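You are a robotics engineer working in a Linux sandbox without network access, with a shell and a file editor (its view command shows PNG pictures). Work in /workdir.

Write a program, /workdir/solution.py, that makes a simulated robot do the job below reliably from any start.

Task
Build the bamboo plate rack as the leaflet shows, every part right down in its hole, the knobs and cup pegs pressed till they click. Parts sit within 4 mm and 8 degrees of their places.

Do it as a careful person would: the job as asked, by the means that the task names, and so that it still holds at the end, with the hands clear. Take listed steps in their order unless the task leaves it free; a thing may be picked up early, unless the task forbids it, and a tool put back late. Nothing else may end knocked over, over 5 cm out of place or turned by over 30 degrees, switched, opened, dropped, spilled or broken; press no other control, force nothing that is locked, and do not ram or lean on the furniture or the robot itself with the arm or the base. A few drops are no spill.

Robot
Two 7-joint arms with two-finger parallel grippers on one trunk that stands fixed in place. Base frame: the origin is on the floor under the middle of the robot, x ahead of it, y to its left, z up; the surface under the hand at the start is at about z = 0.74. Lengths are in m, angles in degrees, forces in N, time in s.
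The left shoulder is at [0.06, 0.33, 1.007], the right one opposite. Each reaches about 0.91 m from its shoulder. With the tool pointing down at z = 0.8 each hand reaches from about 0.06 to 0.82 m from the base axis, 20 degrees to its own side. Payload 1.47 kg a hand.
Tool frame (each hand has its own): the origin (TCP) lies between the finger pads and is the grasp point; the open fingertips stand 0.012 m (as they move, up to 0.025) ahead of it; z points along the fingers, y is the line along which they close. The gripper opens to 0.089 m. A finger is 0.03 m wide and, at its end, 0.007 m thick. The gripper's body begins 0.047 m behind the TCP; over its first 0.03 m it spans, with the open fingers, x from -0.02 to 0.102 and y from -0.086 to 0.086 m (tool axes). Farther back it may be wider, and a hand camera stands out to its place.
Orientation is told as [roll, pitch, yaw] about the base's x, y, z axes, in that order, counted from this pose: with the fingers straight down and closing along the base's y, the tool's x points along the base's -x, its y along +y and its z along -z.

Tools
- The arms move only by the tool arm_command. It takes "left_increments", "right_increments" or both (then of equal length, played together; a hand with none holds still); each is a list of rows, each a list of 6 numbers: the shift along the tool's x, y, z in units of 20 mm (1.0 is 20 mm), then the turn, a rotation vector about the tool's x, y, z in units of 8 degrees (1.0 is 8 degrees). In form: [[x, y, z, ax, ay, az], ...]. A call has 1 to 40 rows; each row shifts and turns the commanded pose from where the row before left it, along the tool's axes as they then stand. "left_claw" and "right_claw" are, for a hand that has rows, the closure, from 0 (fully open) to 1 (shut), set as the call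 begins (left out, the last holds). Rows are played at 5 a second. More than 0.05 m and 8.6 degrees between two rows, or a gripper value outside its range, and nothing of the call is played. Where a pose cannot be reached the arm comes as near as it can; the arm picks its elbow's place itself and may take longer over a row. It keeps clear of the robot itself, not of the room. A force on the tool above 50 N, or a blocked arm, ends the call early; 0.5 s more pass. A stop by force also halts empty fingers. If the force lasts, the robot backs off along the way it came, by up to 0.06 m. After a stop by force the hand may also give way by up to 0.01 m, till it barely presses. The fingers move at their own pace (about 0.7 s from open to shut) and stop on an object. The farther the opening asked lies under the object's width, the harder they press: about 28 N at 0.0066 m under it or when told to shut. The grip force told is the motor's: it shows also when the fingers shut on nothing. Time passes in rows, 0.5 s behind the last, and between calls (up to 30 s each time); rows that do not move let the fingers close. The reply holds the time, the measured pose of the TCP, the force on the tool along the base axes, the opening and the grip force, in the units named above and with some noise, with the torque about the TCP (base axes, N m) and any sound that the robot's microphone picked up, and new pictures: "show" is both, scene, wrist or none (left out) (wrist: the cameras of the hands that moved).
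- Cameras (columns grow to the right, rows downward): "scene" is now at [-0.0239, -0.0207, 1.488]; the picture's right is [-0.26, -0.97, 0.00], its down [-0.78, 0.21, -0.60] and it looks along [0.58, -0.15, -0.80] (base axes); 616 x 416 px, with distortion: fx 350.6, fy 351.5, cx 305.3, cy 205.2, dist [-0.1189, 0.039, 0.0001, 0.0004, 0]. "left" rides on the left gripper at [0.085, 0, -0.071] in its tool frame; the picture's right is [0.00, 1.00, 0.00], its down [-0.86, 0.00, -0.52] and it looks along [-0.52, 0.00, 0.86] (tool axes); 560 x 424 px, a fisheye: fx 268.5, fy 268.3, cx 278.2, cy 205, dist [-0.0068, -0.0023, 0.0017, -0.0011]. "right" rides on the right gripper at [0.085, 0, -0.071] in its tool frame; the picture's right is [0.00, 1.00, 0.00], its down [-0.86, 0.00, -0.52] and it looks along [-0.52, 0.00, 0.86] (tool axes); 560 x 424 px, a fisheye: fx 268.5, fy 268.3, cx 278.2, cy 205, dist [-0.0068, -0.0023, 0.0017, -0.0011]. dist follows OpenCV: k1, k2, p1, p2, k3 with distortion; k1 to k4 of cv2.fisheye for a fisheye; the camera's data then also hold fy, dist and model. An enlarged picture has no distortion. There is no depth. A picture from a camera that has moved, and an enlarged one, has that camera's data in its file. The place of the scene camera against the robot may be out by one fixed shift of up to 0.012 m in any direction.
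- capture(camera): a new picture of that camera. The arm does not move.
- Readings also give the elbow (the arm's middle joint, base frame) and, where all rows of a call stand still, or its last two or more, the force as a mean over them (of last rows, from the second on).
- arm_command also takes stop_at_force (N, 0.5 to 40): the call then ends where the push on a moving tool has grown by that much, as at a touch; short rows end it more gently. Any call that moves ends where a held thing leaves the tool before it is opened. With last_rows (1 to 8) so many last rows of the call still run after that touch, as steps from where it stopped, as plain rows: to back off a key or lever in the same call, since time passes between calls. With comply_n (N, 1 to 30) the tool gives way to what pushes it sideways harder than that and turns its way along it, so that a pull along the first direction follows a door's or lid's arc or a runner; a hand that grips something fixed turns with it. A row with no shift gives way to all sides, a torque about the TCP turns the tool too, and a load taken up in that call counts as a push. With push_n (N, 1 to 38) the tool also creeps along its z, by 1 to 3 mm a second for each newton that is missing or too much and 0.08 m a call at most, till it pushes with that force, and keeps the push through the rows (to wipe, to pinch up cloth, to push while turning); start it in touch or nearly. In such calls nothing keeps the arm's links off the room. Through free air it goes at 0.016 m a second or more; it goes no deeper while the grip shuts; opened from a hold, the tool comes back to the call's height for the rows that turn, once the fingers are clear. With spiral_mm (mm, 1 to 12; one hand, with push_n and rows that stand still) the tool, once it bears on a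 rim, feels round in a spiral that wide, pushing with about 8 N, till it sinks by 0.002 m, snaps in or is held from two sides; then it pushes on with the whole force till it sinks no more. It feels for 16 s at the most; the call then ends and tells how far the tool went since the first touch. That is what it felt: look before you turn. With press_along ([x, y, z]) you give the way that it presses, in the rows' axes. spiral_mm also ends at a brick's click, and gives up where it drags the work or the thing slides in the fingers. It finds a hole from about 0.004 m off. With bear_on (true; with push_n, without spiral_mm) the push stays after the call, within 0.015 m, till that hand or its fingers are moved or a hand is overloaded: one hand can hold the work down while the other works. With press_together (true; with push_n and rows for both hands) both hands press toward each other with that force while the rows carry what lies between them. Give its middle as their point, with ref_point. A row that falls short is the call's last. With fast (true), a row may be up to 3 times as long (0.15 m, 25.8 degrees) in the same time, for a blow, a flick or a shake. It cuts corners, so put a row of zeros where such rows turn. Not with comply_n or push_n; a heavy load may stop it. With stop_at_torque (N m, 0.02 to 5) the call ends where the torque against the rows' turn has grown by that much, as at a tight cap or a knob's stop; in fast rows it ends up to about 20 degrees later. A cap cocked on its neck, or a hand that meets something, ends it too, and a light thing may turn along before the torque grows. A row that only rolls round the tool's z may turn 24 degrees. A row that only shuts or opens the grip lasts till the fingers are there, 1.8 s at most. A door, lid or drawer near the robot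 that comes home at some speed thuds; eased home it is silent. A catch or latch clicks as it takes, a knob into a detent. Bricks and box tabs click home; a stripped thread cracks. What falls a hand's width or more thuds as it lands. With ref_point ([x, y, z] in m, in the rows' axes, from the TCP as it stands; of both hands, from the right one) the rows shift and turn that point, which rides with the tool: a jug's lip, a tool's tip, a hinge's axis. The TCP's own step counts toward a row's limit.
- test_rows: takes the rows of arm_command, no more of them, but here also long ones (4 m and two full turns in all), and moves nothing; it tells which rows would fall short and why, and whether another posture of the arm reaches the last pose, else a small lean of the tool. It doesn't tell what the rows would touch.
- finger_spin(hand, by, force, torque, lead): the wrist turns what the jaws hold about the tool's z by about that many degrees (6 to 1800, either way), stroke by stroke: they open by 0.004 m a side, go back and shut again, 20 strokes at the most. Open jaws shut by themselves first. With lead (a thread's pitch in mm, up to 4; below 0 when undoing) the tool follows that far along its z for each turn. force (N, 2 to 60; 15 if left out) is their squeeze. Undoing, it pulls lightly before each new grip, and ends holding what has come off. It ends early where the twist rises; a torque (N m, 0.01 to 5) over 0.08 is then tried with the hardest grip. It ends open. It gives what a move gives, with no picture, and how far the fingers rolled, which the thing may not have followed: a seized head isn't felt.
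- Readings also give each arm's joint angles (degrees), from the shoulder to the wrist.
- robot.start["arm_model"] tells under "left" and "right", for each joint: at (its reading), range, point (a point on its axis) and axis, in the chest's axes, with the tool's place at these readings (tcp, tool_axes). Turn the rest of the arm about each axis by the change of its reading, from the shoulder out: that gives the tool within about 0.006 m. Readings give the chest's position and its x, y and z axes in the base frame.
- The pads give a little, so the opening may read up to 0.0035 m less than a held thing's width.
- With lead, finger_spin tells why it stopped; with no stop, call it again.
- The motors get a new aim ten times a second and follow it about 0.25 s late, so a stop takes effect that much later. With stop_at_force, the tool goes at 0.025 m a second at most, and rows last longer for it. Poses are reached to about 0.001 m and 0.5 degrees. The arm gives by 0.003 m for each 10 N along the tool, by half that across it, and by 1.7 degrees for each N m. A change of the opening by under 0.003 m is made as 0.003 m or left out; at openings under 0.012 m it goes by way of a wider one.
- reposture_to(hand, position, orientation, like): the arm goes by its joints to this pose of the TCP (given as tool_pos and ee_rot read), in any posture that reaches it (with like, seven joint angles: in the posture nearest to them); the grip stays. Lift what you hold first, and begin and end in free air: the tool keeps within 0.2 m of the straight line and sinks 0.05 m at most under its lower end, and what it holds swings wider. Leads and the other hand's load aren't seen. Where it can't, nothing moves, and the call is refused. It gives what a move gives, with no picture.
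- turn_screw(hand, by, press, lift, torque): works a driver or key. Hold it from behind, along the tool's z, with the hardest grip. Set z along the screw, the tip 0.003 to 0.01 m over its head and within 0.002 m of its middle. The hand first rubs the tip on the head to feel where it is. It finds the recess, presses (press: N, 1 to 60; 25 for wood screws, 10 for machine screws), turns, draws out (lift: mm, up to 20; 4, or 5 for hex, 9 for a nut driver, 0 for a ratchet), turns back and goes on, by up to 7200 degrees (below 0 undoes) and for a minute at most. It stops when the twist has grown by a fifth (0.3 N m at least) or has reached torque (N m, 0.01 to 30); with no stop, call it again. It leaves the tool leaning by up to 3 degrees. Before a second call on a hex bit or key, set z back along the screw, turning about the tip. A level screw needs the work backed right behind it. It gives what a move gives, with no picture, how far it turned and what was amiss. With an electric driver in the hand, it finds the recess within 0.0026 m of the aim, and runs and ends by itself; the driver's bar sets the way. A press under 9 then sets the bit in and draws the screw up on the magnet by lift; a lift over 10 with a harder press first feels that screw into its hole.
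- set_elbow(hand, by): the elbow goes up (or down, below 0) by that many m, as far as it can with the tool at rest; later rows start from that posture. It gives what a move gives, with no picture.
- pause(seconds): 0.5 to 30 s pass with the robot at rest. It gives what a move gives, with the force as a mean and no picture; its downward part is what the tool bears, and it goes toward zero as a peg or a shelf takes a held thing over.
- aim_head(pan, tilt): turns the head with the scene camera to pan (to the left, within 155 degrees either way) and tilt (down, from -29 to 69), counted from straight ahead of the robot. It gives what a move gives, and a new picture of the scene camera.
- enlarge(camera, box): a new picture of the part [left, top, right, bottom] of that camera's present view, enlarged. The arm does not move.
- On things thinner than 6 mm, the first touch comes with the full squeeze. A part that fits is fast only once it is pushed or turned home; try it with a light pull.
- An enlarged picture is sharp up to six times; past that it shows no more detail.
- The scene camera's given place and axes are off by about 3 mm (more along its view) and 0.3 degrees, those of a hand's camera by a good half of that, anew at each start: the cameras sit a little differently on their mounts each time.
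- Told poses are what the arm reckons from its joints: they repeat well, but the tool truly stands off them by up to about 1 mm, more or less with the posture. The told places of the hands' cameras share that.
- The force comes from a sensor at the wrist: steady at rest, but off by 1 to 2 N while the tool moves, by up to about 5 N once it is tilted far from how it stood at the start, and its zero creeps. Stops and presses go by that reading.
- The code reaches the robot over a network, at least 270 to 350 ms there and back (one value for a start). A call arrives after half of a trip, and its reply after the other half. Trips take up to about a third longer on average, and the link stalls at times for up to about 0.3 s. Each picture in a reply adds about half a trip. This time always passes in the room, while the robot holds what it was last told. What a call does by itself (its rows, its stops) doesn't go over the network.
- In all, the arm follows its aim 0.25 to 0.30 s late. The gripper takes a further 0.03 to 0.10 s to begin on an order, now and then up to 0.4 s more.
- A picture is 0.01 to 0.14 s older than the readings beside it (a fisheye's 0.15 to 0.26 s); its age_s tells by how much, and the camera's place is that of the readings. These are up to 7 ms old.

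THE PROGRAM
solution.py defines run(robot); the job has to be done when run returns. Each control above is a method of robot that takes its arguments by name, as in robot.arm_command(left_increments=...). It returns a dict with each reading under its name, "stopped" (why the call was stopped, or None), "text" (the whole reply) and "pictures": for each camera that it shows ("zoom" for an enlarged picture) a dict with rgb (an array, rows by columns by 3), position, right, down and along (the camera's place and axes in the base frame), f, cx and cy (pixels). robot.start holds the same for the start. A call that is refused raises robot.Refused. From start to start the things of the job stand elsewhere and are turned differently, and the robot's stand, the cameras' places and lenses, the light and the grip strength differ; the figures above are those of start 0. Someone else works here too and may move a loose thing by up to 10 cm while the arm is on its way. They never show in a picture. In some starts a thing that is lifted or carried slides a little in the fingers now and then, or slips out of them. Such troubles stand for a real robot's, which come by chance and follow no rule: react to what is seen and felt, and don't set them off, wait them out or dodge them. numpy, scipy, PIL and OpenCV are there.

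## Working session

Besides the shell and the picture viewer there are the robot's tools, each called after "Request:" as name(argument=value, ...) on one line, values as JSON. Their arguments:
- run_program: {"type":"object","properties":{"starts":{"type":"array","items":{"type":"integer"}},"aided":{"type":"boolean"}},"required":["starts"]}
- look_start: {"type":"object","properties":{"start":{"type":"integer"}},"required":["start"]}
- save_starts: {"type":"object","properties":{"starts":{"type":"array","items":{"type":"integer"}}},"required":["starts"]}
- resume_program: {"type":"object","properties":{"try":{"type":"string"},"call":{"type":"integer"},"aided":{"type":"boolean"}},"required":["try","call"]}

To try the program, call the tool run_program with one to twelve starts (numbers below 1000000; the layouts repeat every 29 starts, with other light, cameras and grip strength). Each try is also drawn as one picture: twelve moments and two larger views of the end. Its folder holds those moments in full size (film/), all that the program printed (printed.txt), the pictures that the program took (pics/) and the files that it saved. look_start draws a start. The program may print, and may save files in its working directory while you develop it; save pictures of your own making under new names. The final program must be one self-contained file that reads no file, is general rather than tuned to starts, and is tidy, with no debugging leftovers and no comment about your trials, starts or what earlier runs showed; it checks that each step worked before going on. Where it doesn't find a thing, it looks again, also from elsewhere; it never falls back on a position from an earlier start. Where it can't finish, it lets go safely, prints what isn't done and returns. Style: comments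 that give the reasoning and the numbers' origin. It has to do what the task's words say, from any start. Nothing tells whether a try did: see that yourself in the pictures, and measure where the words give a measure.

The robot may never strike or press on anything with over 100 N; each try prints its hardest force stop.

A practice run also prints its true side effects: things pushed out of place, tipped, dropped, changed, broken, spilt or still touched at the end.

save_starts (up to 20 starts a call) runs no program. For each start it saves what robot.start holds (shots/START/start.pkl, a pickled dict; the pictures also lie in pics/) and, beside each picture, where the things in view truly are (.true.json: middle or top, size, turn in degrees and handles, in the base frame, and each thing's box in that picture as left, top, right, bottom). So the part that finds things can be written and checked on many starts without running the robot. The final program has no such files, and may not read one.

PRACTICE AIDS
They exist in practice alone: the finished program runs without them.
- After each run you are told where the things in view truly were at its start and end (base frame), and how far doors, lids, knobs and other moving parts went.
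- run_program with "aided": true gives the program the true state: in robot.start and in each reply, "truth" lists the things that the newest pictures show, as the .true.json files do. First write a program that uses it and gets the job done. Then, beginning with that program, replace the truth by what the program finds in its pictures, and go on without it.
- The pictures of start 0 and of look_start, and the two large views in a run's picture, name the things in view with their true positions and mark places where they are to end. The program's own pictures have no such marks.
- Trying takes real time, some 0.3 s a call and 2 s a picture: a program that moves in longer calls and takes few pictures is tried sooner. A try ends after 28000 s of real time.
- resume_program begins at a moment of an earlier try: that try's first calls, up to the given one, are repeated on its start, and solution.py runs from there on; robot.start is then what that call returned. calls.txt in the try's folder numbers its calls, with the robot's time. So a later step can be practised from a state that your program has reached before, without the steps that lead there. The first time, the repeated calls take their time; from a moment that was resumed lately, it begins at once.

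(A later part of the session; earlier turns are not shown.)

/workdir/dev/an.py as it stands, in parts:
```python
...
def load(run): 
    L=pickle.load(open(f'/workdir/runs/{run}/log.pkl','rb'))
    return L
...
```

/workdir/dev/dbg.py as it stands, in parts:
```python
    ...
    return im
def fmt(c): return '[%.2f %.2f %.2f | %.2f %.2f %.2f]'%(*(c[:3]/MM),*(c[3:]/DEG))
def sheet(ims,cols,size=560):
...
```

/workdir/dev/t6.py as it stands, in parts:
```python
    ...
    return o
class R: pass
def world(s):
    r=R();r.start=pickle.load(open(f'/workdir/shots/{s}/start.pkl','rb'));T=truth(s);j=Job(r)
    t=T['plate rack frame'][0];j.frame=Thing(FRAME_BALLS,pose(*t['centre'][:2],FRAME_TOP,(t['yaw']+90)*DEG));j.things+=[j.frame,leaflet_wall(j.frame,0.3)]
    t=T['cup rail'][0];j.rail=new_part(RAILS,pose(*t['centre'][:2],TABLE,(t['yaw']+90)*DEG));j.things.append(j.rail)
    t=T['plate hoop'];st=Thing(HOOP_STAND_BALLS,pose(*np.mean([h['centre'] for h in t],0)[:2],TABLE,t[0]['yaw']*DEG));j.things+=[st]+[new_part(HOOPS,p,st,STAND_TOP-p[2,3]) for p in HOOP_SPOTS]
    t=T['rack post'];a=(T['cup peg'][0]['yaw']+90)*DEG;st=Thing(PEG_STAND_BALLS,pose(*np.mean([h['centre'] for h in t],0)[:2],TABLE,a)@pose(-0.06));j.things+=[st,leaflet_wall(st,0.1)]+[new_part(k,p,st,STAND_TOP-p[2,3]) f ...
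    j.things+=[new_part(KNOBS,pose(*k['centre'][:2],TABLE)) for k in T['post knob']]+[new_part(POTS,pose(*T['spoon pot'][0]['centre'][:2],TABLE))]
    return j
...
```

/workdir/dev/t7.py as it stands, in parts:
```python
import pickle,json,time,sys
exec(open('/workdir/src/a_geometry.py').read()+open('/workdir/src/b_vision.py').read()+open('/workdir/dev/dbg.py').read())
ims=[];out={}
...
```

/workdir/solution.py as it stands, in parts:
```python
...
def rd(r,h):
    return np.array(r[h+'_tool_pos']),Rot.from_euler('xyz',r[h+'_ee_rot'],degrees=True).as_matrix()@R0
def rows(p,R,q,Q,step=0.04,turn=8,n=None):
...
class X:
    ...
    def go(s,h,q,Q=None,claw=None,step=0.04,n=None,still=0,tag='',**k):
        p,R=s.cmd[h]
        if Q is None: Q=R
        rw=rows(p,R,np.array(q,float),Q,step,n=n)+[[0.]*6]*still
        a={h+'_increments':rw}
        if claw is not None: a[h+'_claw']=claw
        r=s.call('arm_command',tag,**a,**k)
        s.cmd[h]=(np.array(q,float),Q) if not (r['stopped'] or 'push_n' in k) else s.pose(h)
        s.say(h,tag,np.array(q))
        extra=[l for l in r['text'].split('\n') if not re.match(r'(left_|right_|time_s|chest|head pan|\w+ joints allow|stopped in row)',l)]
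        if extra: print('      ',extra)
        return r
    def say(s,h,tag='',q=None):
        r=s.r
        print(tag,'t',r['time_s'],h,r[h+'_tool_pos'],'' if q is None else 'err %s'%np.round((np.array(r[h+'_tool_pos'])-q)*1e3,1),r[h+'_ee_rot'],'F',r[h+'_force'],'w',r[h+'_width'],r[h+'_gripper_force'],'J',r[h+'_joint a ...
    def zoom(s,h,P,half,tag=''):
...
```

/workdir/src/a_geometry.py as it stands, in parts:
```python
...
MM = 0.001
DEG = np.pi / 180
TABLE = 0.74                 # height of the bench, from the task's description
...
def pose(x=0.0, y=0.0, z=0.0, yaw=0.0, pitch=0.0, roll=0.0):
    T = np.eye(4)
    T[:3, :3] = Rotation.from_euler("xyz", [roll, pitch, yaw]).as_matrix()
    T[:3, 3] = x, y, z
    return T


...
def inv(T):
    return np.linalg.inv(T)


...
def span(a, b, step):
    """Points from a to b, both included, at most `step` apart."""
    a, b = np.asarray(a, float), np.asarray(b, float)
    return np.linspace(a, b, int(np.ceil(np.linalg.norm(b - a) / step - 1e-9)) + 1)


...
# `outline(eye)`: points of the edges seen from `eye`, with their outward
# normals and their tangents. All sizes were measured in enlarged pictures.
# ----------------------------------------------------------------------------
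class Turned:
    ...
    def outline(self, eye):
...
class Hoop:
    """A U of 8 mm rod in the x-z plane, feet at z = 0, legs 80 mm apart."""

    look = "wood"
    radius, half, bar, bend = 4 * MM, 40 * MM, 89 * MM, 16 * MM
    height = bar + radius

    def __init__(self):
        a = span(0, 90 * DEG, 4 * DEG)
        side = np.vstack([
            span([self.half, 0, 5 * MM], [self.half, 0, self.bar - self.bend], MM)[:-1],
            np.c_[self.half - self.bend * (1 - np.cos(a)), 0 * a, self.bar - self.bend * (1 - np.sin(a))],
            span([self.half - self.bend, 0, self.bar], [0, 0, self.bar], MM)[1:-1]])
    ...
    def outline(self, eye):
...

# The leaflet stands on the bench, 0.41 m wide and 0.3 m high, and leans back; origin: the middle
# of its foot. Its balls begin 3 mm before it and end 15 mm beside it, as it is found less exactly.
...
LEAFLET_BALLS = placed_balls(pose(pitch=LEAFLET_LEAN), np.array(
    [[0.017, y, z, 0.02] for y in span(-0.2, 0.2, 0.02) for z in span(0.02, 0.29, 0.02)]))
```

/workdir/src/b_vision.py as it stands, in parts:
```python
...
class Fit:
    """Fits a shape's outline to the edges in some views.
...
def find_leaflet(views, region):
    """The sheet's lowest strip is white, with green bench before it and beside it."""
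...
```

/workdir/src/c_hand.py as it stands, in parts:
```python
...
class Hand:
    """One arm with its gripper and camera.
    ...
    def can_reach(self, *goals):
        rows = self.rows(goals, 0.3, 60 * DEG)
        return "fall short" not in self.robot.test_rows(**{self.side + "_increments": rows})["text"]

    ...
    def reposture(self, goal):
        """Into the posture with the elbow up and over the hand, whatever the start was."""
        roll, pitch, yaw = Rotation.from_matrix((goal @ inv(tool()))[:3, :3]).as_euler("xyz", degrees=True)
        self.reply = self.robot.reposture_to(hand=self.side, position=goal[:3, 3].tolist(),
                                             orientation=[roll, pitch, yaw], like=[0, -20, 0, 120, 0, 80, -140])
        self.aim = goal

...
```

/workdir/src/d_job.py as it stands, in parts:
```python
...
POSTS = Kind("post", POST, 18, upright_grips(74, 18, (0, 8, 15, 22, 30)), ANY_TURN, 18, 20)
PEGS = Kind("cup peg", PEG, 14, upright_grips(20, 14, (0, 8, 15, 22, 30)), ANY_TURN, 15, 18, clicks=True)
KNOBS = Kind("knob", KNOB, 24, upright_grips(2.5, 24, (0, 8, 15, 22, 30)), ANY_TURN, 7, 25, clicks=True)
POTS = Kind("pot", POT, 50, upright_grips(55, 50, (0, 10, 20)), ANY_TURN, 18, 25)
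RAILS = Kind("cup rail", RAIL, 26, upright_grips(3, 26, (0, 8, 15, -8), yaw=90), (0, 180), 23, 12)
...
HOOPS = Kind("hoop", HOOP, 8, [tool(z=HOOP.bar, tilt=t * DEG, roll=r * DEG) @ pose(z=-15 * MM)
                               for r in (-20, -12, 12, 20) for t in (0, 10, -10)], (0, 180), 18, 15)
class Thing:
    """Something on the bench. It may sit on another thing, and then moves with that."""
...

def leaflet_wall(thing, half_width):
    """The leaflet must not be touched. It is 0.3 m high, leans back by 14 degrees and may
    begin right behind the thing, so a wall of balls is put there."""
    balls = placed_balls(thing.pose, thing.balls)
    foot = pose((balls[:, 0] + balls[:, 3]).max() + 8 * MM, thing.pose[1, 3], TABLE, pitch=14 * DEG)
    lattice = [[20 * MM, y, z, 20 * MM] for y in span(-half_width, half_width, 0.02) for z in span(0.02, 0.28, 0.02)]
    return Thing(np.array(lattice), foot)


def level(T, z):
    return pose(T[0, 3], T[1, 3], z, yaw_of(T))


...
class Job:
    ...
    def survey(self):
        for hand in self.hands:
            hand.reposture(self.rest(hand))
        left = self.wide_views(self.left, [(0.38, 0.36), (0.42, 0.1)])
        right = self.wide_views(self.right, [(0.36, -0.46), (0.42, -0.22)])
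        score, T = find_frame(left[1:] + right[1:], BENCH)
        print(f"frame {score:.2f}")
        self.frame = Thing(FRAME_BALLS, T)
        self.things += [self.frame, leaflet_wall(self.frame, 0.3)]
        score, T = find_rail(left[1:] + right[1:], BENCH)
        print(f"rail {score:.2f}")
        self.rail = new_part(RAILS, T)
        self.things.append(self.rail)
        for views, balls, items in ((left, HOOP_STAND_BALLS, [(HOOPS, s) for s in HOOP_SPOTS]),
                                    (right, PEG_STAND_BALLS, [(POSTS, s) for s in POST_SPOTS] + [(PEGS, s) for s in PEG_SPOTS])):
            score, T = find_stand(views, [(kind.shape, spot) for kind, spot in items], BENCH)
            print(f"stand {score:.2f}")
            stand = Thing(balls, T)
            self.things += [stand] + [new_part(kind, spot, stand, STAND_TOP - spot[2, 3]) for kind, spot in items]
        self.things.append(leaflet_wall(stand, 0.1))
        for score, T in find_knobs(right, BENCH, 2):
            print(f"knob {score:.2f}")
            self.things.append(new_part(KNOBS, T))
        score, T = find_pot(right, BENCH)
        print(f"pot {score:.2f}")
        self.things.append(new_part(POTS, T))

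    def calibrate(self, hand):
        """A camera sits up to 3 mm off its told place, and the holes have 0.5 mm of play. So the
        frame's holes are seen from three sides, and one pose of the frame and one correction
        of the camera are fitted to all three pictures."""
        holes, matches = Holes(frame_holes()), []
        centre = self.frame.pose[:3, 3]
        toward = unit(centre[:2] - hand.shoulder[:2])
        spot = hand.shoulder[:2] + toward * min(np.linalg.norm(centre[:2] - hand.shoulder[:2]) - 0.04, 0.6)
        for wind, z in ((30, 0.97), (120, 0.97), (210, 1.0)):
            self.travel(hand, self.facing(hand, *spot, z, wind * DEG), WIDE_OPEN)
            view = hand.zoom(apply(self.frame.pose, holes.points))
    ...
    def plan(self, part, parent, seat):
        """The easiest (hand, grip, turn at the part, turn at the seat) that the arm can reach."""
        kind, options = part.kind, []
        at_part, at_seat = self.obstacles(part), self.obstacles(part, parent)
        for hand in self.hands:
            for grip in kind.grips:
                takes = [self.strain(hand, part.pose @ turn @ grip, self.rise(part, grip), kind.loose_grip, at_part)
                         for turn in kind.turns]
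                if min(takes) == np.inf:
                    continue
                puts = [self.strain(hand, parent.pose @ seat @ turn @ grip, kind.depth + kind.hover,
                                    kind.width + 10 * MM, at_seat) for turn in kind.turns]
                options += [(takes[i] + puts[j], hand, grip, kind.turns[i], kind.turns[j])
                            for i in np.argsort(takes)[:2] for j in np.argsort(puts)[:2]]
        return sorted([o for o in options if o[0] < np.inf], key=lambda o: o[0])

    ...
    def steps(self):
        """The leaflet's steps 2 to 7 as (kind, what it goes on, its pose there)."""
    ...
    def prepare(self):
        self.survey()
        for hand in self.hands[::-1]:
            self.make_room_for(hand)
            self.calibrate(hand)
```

View /workdir/v/a.png

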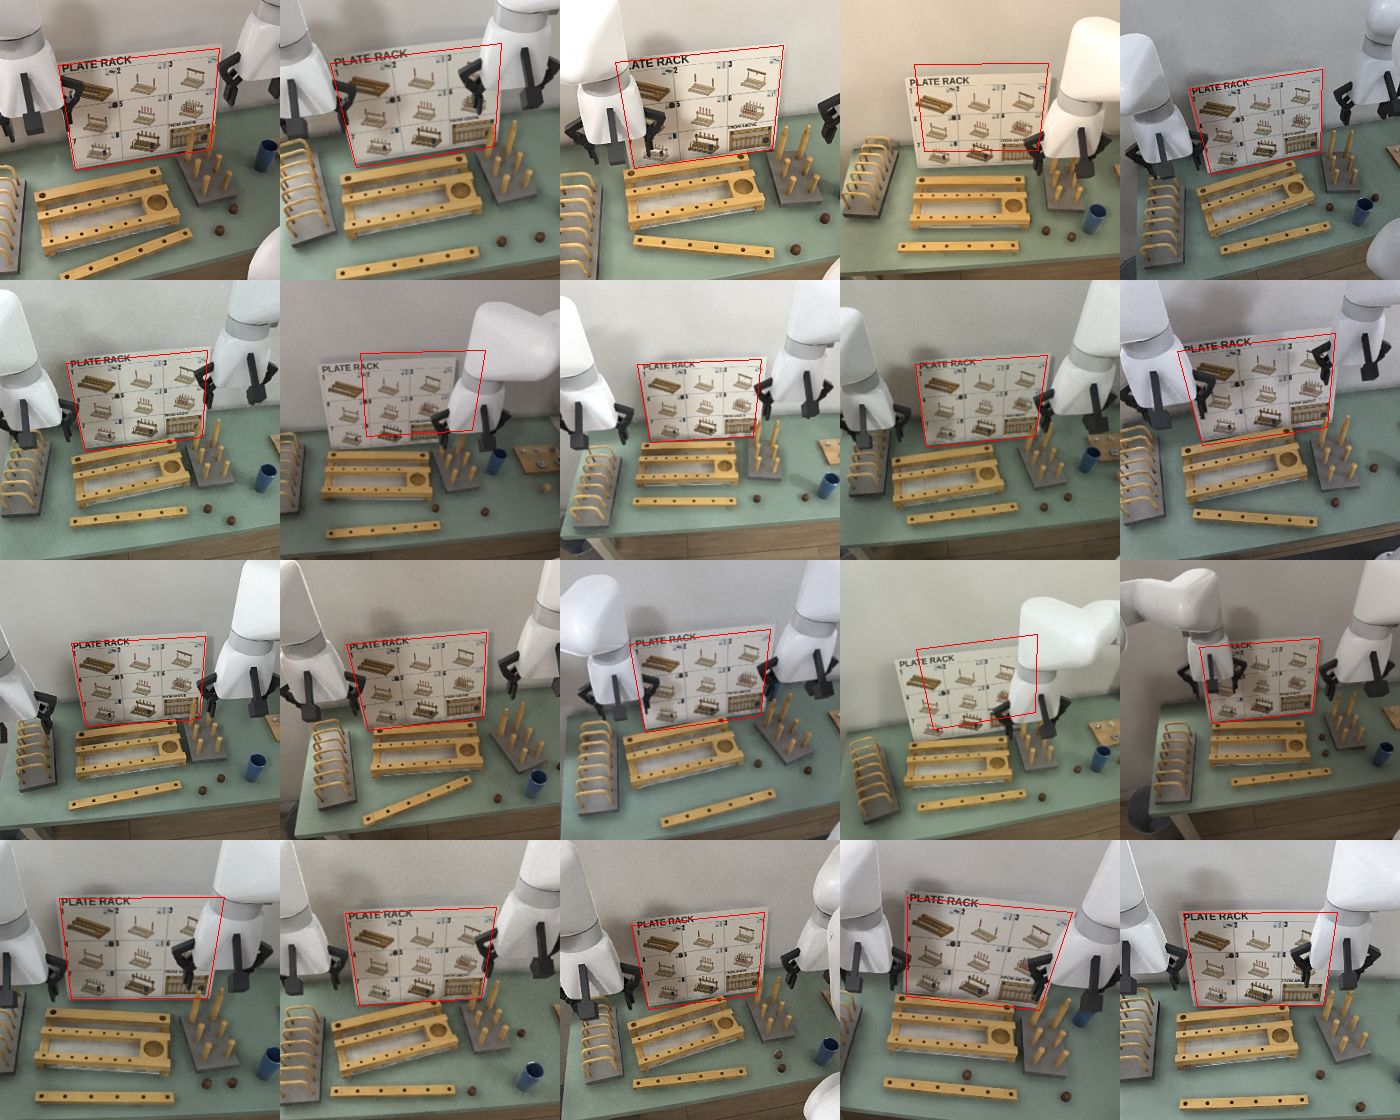

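```bash
cd /workdir && python3 - <<'E'
p='src/d_job.py';s=open(p).read()
a=s.index('def leaflet_wall');b=s.index('def level(')
s=s[:a]+s[b:]
s=s.replace('''        self.things += [self.frame, leaflet_wall(self.frame, 0.3)]
''','''        score, T = find_leaflet(left[1:] + right[1:], T[:2, 3:] + [[0.09, 0.26], [-0.2, 0.1]])
        print(f"leaflet {score:.2f}")
        self.things += [self.frame, Thing(LEAFLET_BALLS, T)]
''').replace("        self.things.append(leaflet_wall(stand, 0.1))\n","")
open(p,'w').write(s)
p='src/a_geometry.py';s=open(p).read()
s=s.replace("0.41 m wide and 0.3 m high","0.41 m wide and 0.32 m high").replace("span(0.02, 0.29, 0.02)","span(0.02, 0.31, 0.02)")
s=s.replace("radius, half, bar, bend = 4 * MM, 40 * MM, 89 * MM, 16 * MM","radius, half, bar, bend = 4 * MM, 40 * MM, 89 * MM, 18 * MM")
open(p,'w').write(s)
p='dev/t6.py';s=open(p).read()
s=s.replace("leaflet_wall(j.frame,0.3)","Thing(LEAFLET_BALLS,LF[s] if s not in(3,6,13) else pose(t['centre'][0]+0.16,t['centre'][1]-0.06,TABLE))").replace(",leaflet_wall(st,0.1)","").replace("class R: pass","class R: pass\nLF=pickle.load(open('/workdir/dev/leaflets.pkl','rb'))")
open(p,'w').write(s)
E
python3 dev/t6.py $(seq 0 19) | sed 's/ w[0-9/]*//g' | cut -c1-420
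cat > dev/wrap.py <<'E'


# ---- development harness (not part of the final program) ----
import pickle, re, os, base64, zlib, sys, traceback
class Logged:
    def __init__(self, robot):
        self.robot, self.start, self.log = robot, robot.start, []
        self.Refused = robot.Refused
        self.trace = open('trace.txt', 'w')
    def note(self, *a):
        print(*a, file=self.trace, flush=True)
    def __getattr__(self, name):
        def call(**k):
            r = getattr(self.robot, name)(**k)
            self.log.append((name, k, r))
            side = 'left' if 'left_increments' in k or k.get('hand') == 'left' or k.get('camera') == 'left' else 'right'
            extra = [l for l in r['text'].split('\n') if not re.match(r'(left_|right_|time_s|chest|head pan|\w+ joints allow)', l)]
            o = {a: b for a, b in k.items() if not a.endswith('increments')}
            if name in ('arm_command', 'reposture_to', 'pause'):
                self.note('%d t=%.1f %s n=%d' % (len(self.log) + BASE, r['time_s'], side[0], len(k.get(side + '_increments', []))), r[side + '_tool_pos'], r[side + '_ee_rot'], 'F', r[side + '_force'], 'w', r[side + '_width'], r[side + '_gripper_force'],
                          {a[-8:]: (round(b, 2) if isinstance(b, float) else b) for a, b in o.items()}, 'J', r[side + '_joint angles'], ' '.join(extra)[:260])
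            else:
                self.note(len(self.log) + BASE, name, o, ' '.join(extra)[:200] if name == 'test_rows' else '')
            return r
        return call
def overlay(fit,view=None,scale=1):
    view=view or fit.views[0]
    im=np.clip(view.rgb,0,255).astype(np.uint8).copy()
    im=cv2.resize(im,None,fx=scale,fy=scale,interpolation=cv2.INTER_CUBIC) if scale!=1 else im
    _,px,_,_=fit.outline(view)
    for u,v in (px+0.5)*scale-0.5: cv2.circle(im,(int(round(u*16)),int(round(v*16))),12,(255,0,0),-1,cv2.LINE_AA,4)
    for vw,_,m,_ in fit.matches:
        if vw is view:
            for u,v in (m+0.5)*scale-0.5: cv2.circle(im,(int(round(u*16)),int(round(v*16))),12,(0,255,255),-1,cv2.LINE_AA,4)
    return im
def fmt(c): return '[%.2f %.2f %.2f | %.2f %.2f %.2f]'%(*(c[:3]/MM),*(c[3:]/DEG))
KINDS = {k.name: k for k in (POSTS, PEGS, KNOBS, POTS, RAILS, HOOPS)}
class Pk(pickle.Pickler):
    def persistent_id(self, o):
        if isinstance(o, Kind): return 'kind:' + o.name
        if isinstance(o, Logged): return 'robot'
        if o is Job or o is Hand or o is Thing: return 'class:' + o.__name__
def snapshot(job):
    def thing(t):
        d = dict(t.__dict__); d['kind'] = t.kind and t.kind.name; d['parent'] = None if t.parent is None else job.things.index(t.parent)
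        if t.kind: del d['balls']
        return d
    return dict(things=[thing(t) for t in job.things], frame=job.things.index(job.frame), rail=job.things.index(job.rail),
                hands=[dict(aim=h.aim, correction=h.correction, claw=h.claw, lens=h.lens, mount=h.mount) for h in job.hands])
def restore(job, s):
    job.things = [Thing.__new__(Thing) for _ in s['things']]
    for t, d in zip(job.things, s['things']):
        t.__dict__.update(d); t.kind = KINDS.get(d['kind']); t.parent = None if d['parent'] is None else job.things[d['parent']]
        if t.kind: t.balls = t.kind.shape.balls
    job.frame, job.rail = job.things[s['frame']], job.things[s['rail']]
    for h, d in zip(job.hands, s['hands']): h.__dict__.update(d)
def run(robot):
    import time
    state = pickle.loads(zlib.decompress(base64.b64decode(STATE))) if STATE else None
    if state: robot.start['pictures'] = {h: dict(d['lens'], rgb=np.zeros((2, 2, 3))) for h, d in zip(('left', 'right'), state['hands'])}
    R = Logged(robot); marks = {}; count = [0]
    init = Fit.__init__
    def logged_fit(self, *a, **k):
        t = time.time(); init(self, *a, **k); count[0] += 1
        name = 'fit_%03d_%d_%s' % (len(R.log) + BASE, count[0], sys._getframe(1).f_code.co_name)
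        R.note('   ', name, self.shape.look, fmt(self.change), 'sp', fmt(self.spread), 'sup %.2f sw %.2f n=%d %.1fs' % (self.support, self.swell / MM, sum(len(m[1]) for m in self.matches), time.time() - t))
        cv2.imwrite(name + '.jpg', overlay(self)[::-1, ::-1, ::-1], [cv2.IMWRITE_JPEG_QUALITY, 92])
    Fit.__init__ = logged_fit
    move = Hand.move
    def logged_move(self, *g, **k):
        try: move(self, *g, **k)
        finally:
            m = inv(g[-1]) @ self.now; R.note('      miss', fmt(np.r_[m[:3, 3], Rotation.from_matrix(m[:3, :3]).as_rotvec()]))
    Hand.move = logged_move
    job = Job(R)
    try:
        if state: restore(job, state)
        DEV(job, R, state, marks)
    except Exception:
        print(traceback.format_exc()[-1500:])
    finally:
        Fit.__init__, Hand.move = init, move
        pickle.dump(dict(start=robot.start, log=R.log, marks=marks, base=BASE, state=state), open('log.pkl', 'wb'))
def DEV(job, R, state, marks):
    if not state:
        job.prepare()
        for h in job.hands: R.note('correction', h.side, fmt(np.r_[h.correction[:3, 3], Rotation.from_matrix(h.correction[:3, :3]).as_rotvec()]))
    for k, step in enumerate(job.steps()):
        marks[k] = dict(snapshot(job), call=len(R.log) + BASE, step=k)
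        if state and k < state['step']: continue
        if k >= UNTIL: break
        R.note('==== step', k, step[0].name, 'call', len(R.log) + BASE)
        job.step(*step)
E
cat > build.py <<'E'
"""build.py [until] [run step] -> development solution.py;  build.py final -> the plain program"""
import sys,pickle,base64,zlib,glob
src=''.join(open(f).read() for f in sorted(glob.glob('/workdir/src/*.py')))
a=sys.argv[1:]
if a[:1]==['final']:
    open('/workdir/solution.py','w').write(src);sys.exit()
until=int(a[0]) if a else 99;state='';base=0
if len(a)>1:
    run=glob.glob(f'/workdir/runs/{a[1]}*')[0]
    m=pickle.load(open(run+'/log.pkl','rb'))['marks'][int(a[2])];base=m['call']
    state=base64.b64encode(zlib.compress(pickle.dumps(m))).decode();print('resume',run.split('/')[-1],'call',base)
open('/workdir/solution.py','w').write(src+f'\nUNTIL={until}\nBASE={base}\nSTATE={state!r}\n'+open('/workdir/dev/wrap.py').read())
E
python3 build.py 3 && python3 -c "import solution"
```

```text
0 4s post:r0.0 l0 g18/30 | post:r0.0 l0 g23/30 | rail:l0.2 l0 g12/30 | knob:r0.2 l0 g27/11 | knob:r0.5 l0 g11/11 |  peg:r1.5 l8 g6/18 |  peg:r1.5 l8 g6/28 |  peg:r1.5 l8 g6/28 |  peg:r1.5 l8 g6/17 | hoop:l0.5 l12 g13/30 | hoop:r0.6 l12 g13/12 | hoop:r0.5 l12 g13/12 | hoop:r0.5 l12 g13/12 | hoop:r0.5 l12 g13/12 | hoop:l0.5 l12 g13/12 | hoop:l0.5 l12 g30/12 | pot:r0.3 l10 g30/14
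1 4s post:r0.0 l0 g18/30 | post:r0.0 l0 g28/30 | rail:l0.0 l0 g30/30 | knob:l0.2 l0 g30/11 | knob:r0.2 l0 g30/11 |  peg:r1.5 l8 g6/19 |  peg:r1.5 l8 g6/28 |  peg:r1.5 l8 g6/28 |  peg:r1.5 l8 g6/23 | hoop:r0.4 l12 g13/30 | hoop:r0.5 l12 g13/12 | hoop:r0.5 l12 g13/12 | hoop:l1.0 l16 g12/11 | hoop:l0.9 l12 g10/12 | hoop:l0.5 l12 g13/12 | hoop:l0.5 l12 g30/12 | pot:r0.3 l10 g30/14
2 4s post:r0.0 l0 g18/30 | post:r0.0 l0 g28/26 | rail:r0.1 l0 g30/18 | knob:r0.3 l0 g30/11 | knob:r0.4 l8 g16/11 |  peg:r1.5 l8 g6/19 |  peg:r1.5 l8 g6/28 |  peg:r1.5 l8 g6/24 |  peg:r1.5 l8 g6/17 | hoop:l0.5 l12 g13/30 | hoop:l0.6 l12 g13/12 | hoop:r0.5 l12 g13/12 | hoop:r0.5 l12 g13/12 | hoop:r0.5 l12 g13/12 | hoop:r0.5 l12 g13/12 | hoop:l0.5 l12 g30/12 | pot:r0.3 l10 g30/14
3 3s post:r0.5 l15 g17/30 | post:r0.0 l0 g23/30 | rail:r0.0 l0 g19/30 | knob:l0.2 l0 g25/11 | knob:r0.2 l0 g16/11 |  peg:r1.5 l8 g6/23 |  peg:r1.5 l8 g6/30 |  peg:r1.5 l8 g6/28 |  peg:r1.5 l8 g6/23 | hoop:l0.4 l12 g13/30 | hoop:l0.5 l12 g13/12 | hoop:l0.5 l12 g13/12 | hoop:l0.6 l12 g13/12 | hoop:l0.7 l12 g13/12 | hoop:l0.8 l12 g13/12 | hoop:l0.7 l12 g30/12 | pot:r0.3 l10 g30/14
4 4s post:r0.0 l0 g18/30 | post:r0.0 l0 g28/30 | rail:r0.1 l0 g27/30 | knob:r0.3 l0 g20/11 | knob:r0.3 l0 g18/11 |  peg:r1.5 l8 g6/18 |  peg:r1.5 l8 g6/28 |  peg:r1.5 l8 g6/24 |  peg:r1.5 l8 g6/17 | hoop:l0.5 l12 g13/30 | hoop:l0.6 l12 g13/12 | hoop:r0.5 l12 g13/12 | hoop:r0.5 l12 g13/12 | hoop:r0.5 l12 g13/12 | hoop:l0.5 l12 g13/12 | hoop:l0.5 l12 g30/12 | pot:r0.3 l10 g30/14
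5 4s post:r0.2 l8 g17/30 | post:r0.0 l0 g23/25 | rail:l0.0 l0 g20/30 | knob:l0.2 l0 g23/11 | knob:r0.2 l0 g30/11 |  peg:r1.5 l8 g6/18 |  peg:r1.5 l8 g6/28 |  peg:r1.5 l8 g6/28 |  peg:r1.5 l8 g6/17 | hoop:l0.4 l12 g13/30 | hoop:l0.5 l12 g13/12 | hoop:l0.5 l12 g13/12 | hoop:l0.5 l12 g13/12 | hoop:l0.5 l12 g13/12 | hoop:l0.5 l12 g13/12 | hoop:l0.5 l12 g30/12 | pot:r0.3 l10 g30/14
6 3s post:r0.5 l15 g17/30 | post:r0.0 l0 g28/30 | rail:r0.0 l0 g30/30 | knob:l0.3 l0 g18/11 | knob:r0.2 l0 g30/11 |  peg:r1.5 l8 g6/23 |  peg:r1.5 l8 g6/30 |  peg:r1.5 l8 g6/28 |  peg:r1.5 l8 g6/23 | hoop:l0.4 l12 g13/30 | hoop:l0.5 l12 g13/12 | hoop:l0.6 l12 g13/12 | hoop:l0.6 l12 g13/12 | hoop:l0.7 l12 g13/12 | hoop:l0.9 l12 g13/11 | hoop:l0.7 l12 g30/12 | pot:r0.2 l10 g30/14
7 3s post:r2.2 l30 g14/30 | post:r0.0 l0 g30/30 | rail:l0.3 l8 g21/30 | knob:l0.2 l0 g26/11 | knob:r0.3 l0 g16/11 |  peg:l1.9 l15 g6/19 |  peg:r1.8 l15 g6/26 |  peg:r1.5 l8 g6/28 |  peg:r1.5 l8 g6/23 | hoop:l0.4 l12 g13/30 | hoop:l0.6 l12 g13/12 | hoop:l0.6 l12 g13/12 | hoop:l0.8 l12 g13/12 | hoop:l1.0 l12 g13/12 | hoop:l0.9 l12 g13/11 | hoop:l0.8 l12 g30/12 | pot:r0.2 l10 g30/14
8 3s post:r0.2 l8 g17/30 | post:r0.0 l0 g28/30 | rail:l0.1 l0 g13/30 | knob:l0.3 l0 g30/11 | knob:r0.2 l0 g23/11 |  peg:r1.5 l8 g6/19 |  peg:r1.5 l8 g6/28 |  peg:r1.5 l8 g6/28 |  peg:r1.5 l8 g6/23 | hoop:l0.4 l12 g13/30 | hoop:l0.6 l12 g13/12 | hoop:l1.0 l16 g12/11 | hoop:l1.0 l16 g12/11 | hoop:l0.5 l12 g13/12 | hoop:l0.6 l12 g13/12 | hoop:l0.6 l12 g30/12 | pot:r0.3 l10 g30/14
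9 5s post:r0.0 l0 g18/30 | post:r0.0 l0 g30/25 | rail:l0.0 l0 g30/22 | knob:r0.2 l0 g15/11 | knob:r0.2 l0 g14/11 |  peg:r1.5 l8 g6/23 |  peg:l1.5 l8 g6/22 |  peg:r1.5 l8 g6/28 |  peg:r1.5 l8 g6/23 | hoop:r0.4 l12 g13/30 | hoop:r0.5 l12 g13/12 | hoop:l0.6 l12 g13/12 | hoop:l0.6 l12 g13/12 | hoop:l0.5 l12 g13/12 | hoop:l0.5 l12 g13/12 | hoop:l0.5 l12 g30/12 | pot:r0.3 l10 g30/14
10 3s post:r1.2 l22 g15/30 | post:r0.0 l0 g20/21 | rail:l0.1 l0 g30/30 | knob:l0.2 l0 g30/11 | knob:r0.2 l0 g17/11 |  peg:r2.1 l15 g6/16 |  peg:r1.6 l8 g6/28 |  peg:r1.5 l8 g6/28 |  peg:r1.5 l8 g6/23 | hoop:l0.4 l12 g13/30 | hoop:l0.6 l12 g13/12 | hoop:l0.6 l12 g13/12 | hoop:l0.6 l12 g13/12 | hoop:l0.6 l12 g13/12 | hoop:l0.7 l12 g13/12 | hoop:l0.7 l12 g30/12 | pot:r0.3 l10 g30/14
11 4s post:r0.5 l15 g17/30 | post:r0.0 l0 g30/30 | rail:l0.1 l0 g30/30 | knob:l0.2 l0 g25/11 | knob:r0.2 l0 g16/11 |  peg:r1.5 l8 g6/23 |  peg:r1.5 l8 g6/30 |  peg:r1.5 l8 g6/28 |  peg:r1.5 l8 g6/23 | hoop:r0.4 l12 g13/30 | hoop:r0.5 l12 g13/12 | hoop:l0.6 l12 g13/12 | hoop:l0.6 l12 g13/12 | hoop:l0.7 l12 g13/12 | hoop:l0.8 l12 g13/12 | hoop:l0.7 l12 g30/12 | pot:r0.2 l10 g30/14
12 4s post:r0.0 l0 g20/30 | post:r0.0 l0 g30/26 | rail:r0.1 l0 g30/26 | knob:r0.2 l0 g27/11 | knob:r0.2 l0 g24/11 |  peg:r1.5 l8 g6/19 |  peg:r1.5 l8 g6/28 |  peg:r1.5 l8 g6/24 |  peg:r1.5 l8 g6/17 | hoop:l0.5 l12 g13/30 | hoop:r0.5 l12 g13/12 | hoop:r0.5 l12 g13/12 | hoop:r0.5 l12 g13/12 | hoop:r0.5 l12 g13/12 | hoop:l0.5 l12 g13/12 | hoop:l0.5 l12 g30/12 | pot:r1.0 l20 g13/17
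13 3s post:r1.2 l22 g15/30 | post:r0.0 l0 g23/30 | rail:r0.1 l0 g18/30 | knob:l0.2 l0 g30/11 | knob:r0.3 l0 g18/11 |  peg:r1.9 l15 g6/19 |  peg:r1.5 l8 g6/30 |  peg:r1.5 l8 g6/28 |  peg:r1.5 l8 g6/23 | hoop:r0.4 l12 g13/30 | hoop:r0.5 l12 g13/12 | hoop:l0.7 l12 g13/12 | hoop:l0.8 l12 g13/12 | hoop:l1.0 l12 g13/12 | hoop:l0.9 l12 g13/11 | hoop:l0.7 l12 g30/12 | pot:r0.3 l10 g30/14
14 3s post:r0.2 l8 g17/25 | post:r0.0 l0 g23/30 | rail:r0.2 l0 g12/30 | knob:r0.5 l8 g15/11 | knob:r0.3 l0 g19/11 |  peg:r1.5 l8 g6/19 |  peg:r1.5 l8 g6/28 |  peg:r1.5 l8 g6/28 |  peg:r1.5 l8 g6/23 | hoop:r0.5 l12 g13/30 | hoop:r0.5 l12 g13/12 | hoop:r0.5 l12 g13/12 | hoop:r0.5 l12 g13/12 | hoop:r0.5 l12 g13/12 | hoop:l0.7 l12 g13/12 | hoop:l0.7 l12 g30/12 | pot:r0.3 l10 g30/14
15 4s post:r0.6 l15 g17/30 | post:r0.0 l0 g28/30 | rail:r0.0 l0 g28/30 | knob:l0.3 l0 g18/11 | knob:r0.4 l0 g12/11 |  peg:r1.5 l8 g6/23 |  peg:r1.5 l8 g6/30 |  peg:r1.5 l8 g6/30 |  peg:r1.5 l8 g6/23 | hoop:l0.4 l12 g13/30 | hoop:l0.6 l12 g13/12 | hoop:l0.6 l12 g13/12 | hoop:l0.8 l12 g13/12 | hoop:l1.0 l12 g13/12 | hoop:l0.9 l12 g13/11 | hoop:l0.8 l12 g30/12 | pot:r0.3 l10 g30/14
16 4s post:r0.0 l0 g18/30 | post:r0.0 l0 g28/29 | rail:l0.0 l0 g29/30 | knob:l0.2 l0 g30/11 | knob:r0.3 l0 g14/11 |  peg:r1.5 l8 g6/19 |  peg:r1.5 l8 g6/28 |  peg:r1.5 l8 g6/28 |  peg:r1.5 l8 g6/17 | hoop:l0.4 l12 g13/30 | hoop:r0.5 l12 g13/12 | hoop:r0.5 l12 g13/12 | hoop:r0.5 l12 g13/12 | hoop:l0.6 l12 g13/12 | hoop:l0.5 l12 g13/12 | hoop:l0.5 l12 g30/12 | pot:r0.3 l10 g30/14
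17 4s post:r0.1 l0 g18/30 | post:r0.0 l0 g28/30 | rail:l0.0 l0 g26/30 | knob:r0.3 l8 g17/11 | knob:r0.2 l0 g30/11 |  peg:r1.5 l8 g6/18 |  peg:r1.5 l8 g6/28 |  peg:r1.5 l8 g6/24 |  peg:r1.5 l8 g6/17 | hoop:l0.5 l12 g13/30 | hoop:r0.5 l12 g13/12 | hoop:r0.5 l12 g13/12 | hoop:l0.6 l12 g13/12 | hoop:l1.0 l16 g12/11 | hoop:l0.5 l12 g13/12 | hoop:l0.5 l12 g30/12 | pot:r0.3 l10 g30/14
18 4s post:r0.2 l8 g17/16 | post:r0.0 l0 g23/29 | rail:l0.0 l0 g15/18 | knob:l0.2 l0 g27/11 | knob:r0.2 l0 g30/11 |  peg:r1.5 l8 g6/19 |  peg:r1.5 l8 g6/28 |  peg:r1.5 l8 g6/28 |  peg:r1.5 l8 g6/23 | hoop:l0.4 l12 g13/30 | hoop:l0.5 l12 g13/12 | hoop:l0.5 l12 g13/12 | hoop:l0.5 l12 g13/12 | hoop:l0.5 l12 g13/12 | hoop:l0.6 l12 g13/12 | hoop:l0.6 l12 g30/12 | pot:r0.3 l10 g30/14
19 4s post:r0.5 l15 g17/30 | post:r0.0 l0 g23/23 | rail:l0.0 l0 g30/28 | knob:l0.2 l0 g25/11 | knob:r0.2 l0 g30/11 |  peg:r1.6 l8 g6/19 |  peg:r1.5 l8 g6/28 |  peg:r1.5 l8 g6/28 |  peg:r1.5 l8 g6/23 | hoop:l0.4 l12 g13/30 | hoop:l0.5 l12 g13/12 | hoop:l0.5 l12 g13/12 | hoop:l0.5 l12 g13/12 | hoop:l0.5 l12 g13/12 | hoop:l0.6 l12 g13/12 | hoop:l0.7 l12 g30/12 | pot:r0.3 l10 g30/14
```

```bash
cd /workdir && python3 - <<'E'
p='src/d_job.py';s=open(p).read()
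s=s.replace('''                options += [(takes[i] + puts[j], hand,''','''                crossing = np.clip(-5 * hand.sign * part.pose[1, 3], -0.5, 1)      # each arm keeps to its side
                options += [(takes[i] + puts[j] + crossing, hand,''')
open(p,'w').write(s)
E
python3 build.py 3
```

```text
(no output)
```

Request:
run_program(starts=[0], aided=true)

```text
start 0: the program ran to its end; ended at 153 s after 70 calls; force stops 0; side effects: none; picture: runs/008_start0/film.png
truly, at the start (base frame, m): plate rack frame middle [0.498, -0.094, 0.758], turned -89.0 degrees; plate hoop middle [0.406, 0.193, 0.791], turned -9.0 degrees; plate hoop middle [0.446, 0.187, 0.791], turned -9.0 degrees; plate hoop middle [0.485, 0.181, 0.791], turned -9.0 degrees; plate hoop middle [0.525, 0.175, 0.791], turned -9.0 degrees; plate hoop middle [0.564, 0.169, 0.791], turned -9.0 degrees; plate hoop middle [0.604, 0.162, 0.791], turned -9.0 degrees; plate hoop middle [0.643, 0.156, 0.791], turned -9.0 degrees; cup rail middle [0.356, -0.116, 0.748], turned -82.0 degrees; rack post middle [0.6, -0.355, 0.813], turned -90.0 degrees; rack post middle [0.6, -0.415, 0.813], turned -90.0 degrees; spoon pot middle [0.54, -0.565, 0.782], turned 54.0 degrees; post knob middle [0.416, -0.416, 0.751], turned -123.0 degrees; post knob middle [0.365, -0.354, 0.751], turned -4.0 degrees; cup peg middle [0.54, -0.355, 0.787], turned -90.0 degrees; cup peg middle [0.54, -0.415, 0.787], turned -90.0 degrees
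truly, at the end (base frame, m): plate rack frame middle [0.498, -0.094, 0.758], turned -89.0 degrees; plate hoop middle [0.406, 0.193, 0.791], turned -9.0 degrees; plate hoop middle [0.446, 0.187, 0.791], turned -9.0 degrees; plate hoop middle [0.485, 0.181, 0.791], turned -9.0 degrees; plate hoop middle [0.525, 0.175, 0.791], turned -9.0 degrees; plate hoop middle [0.564, 0.169, 0.791], turned -9.0 degrees; plate hoop middle [0.604, 0.162, 0.791], turned -9.0 degrees; plate hoop middle [0.643, 0.156, 0.791], turned -9.0 degrees; cup rail middle [0.571, -0.093, 0.876], turned -89.0 degrees; rack post middle [0.568, 0.057, 0.825], turned -44.0 degrees; rack post middle [0.572, -0.243, 0.825], turned 0.0 degrees; spoon pot middle [0.54, -0.565, 0.782], turned 54.0 degrees; post knob middle [0.416, -0.416, 0.751], turned -123.0 degrees; post knob middle [0.365, -0.354, 0.751], turned -4.0 degrees; cup peg middle [0.54, -0.355, 0.787], turned -90.0 degrees; cup peg middle [0.54, -0.415, 0.787], turned -90.0 degrees
frame 0.85
leaflet 0.48
rail 0.91
stand 0.58
stand 0.63
knob 0.76
knob 0.73
pot 0.65
post: 0.0 mm over its seat
post: 0.9 mm over its seat
cup rail: -1.7 mm over its seat
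```

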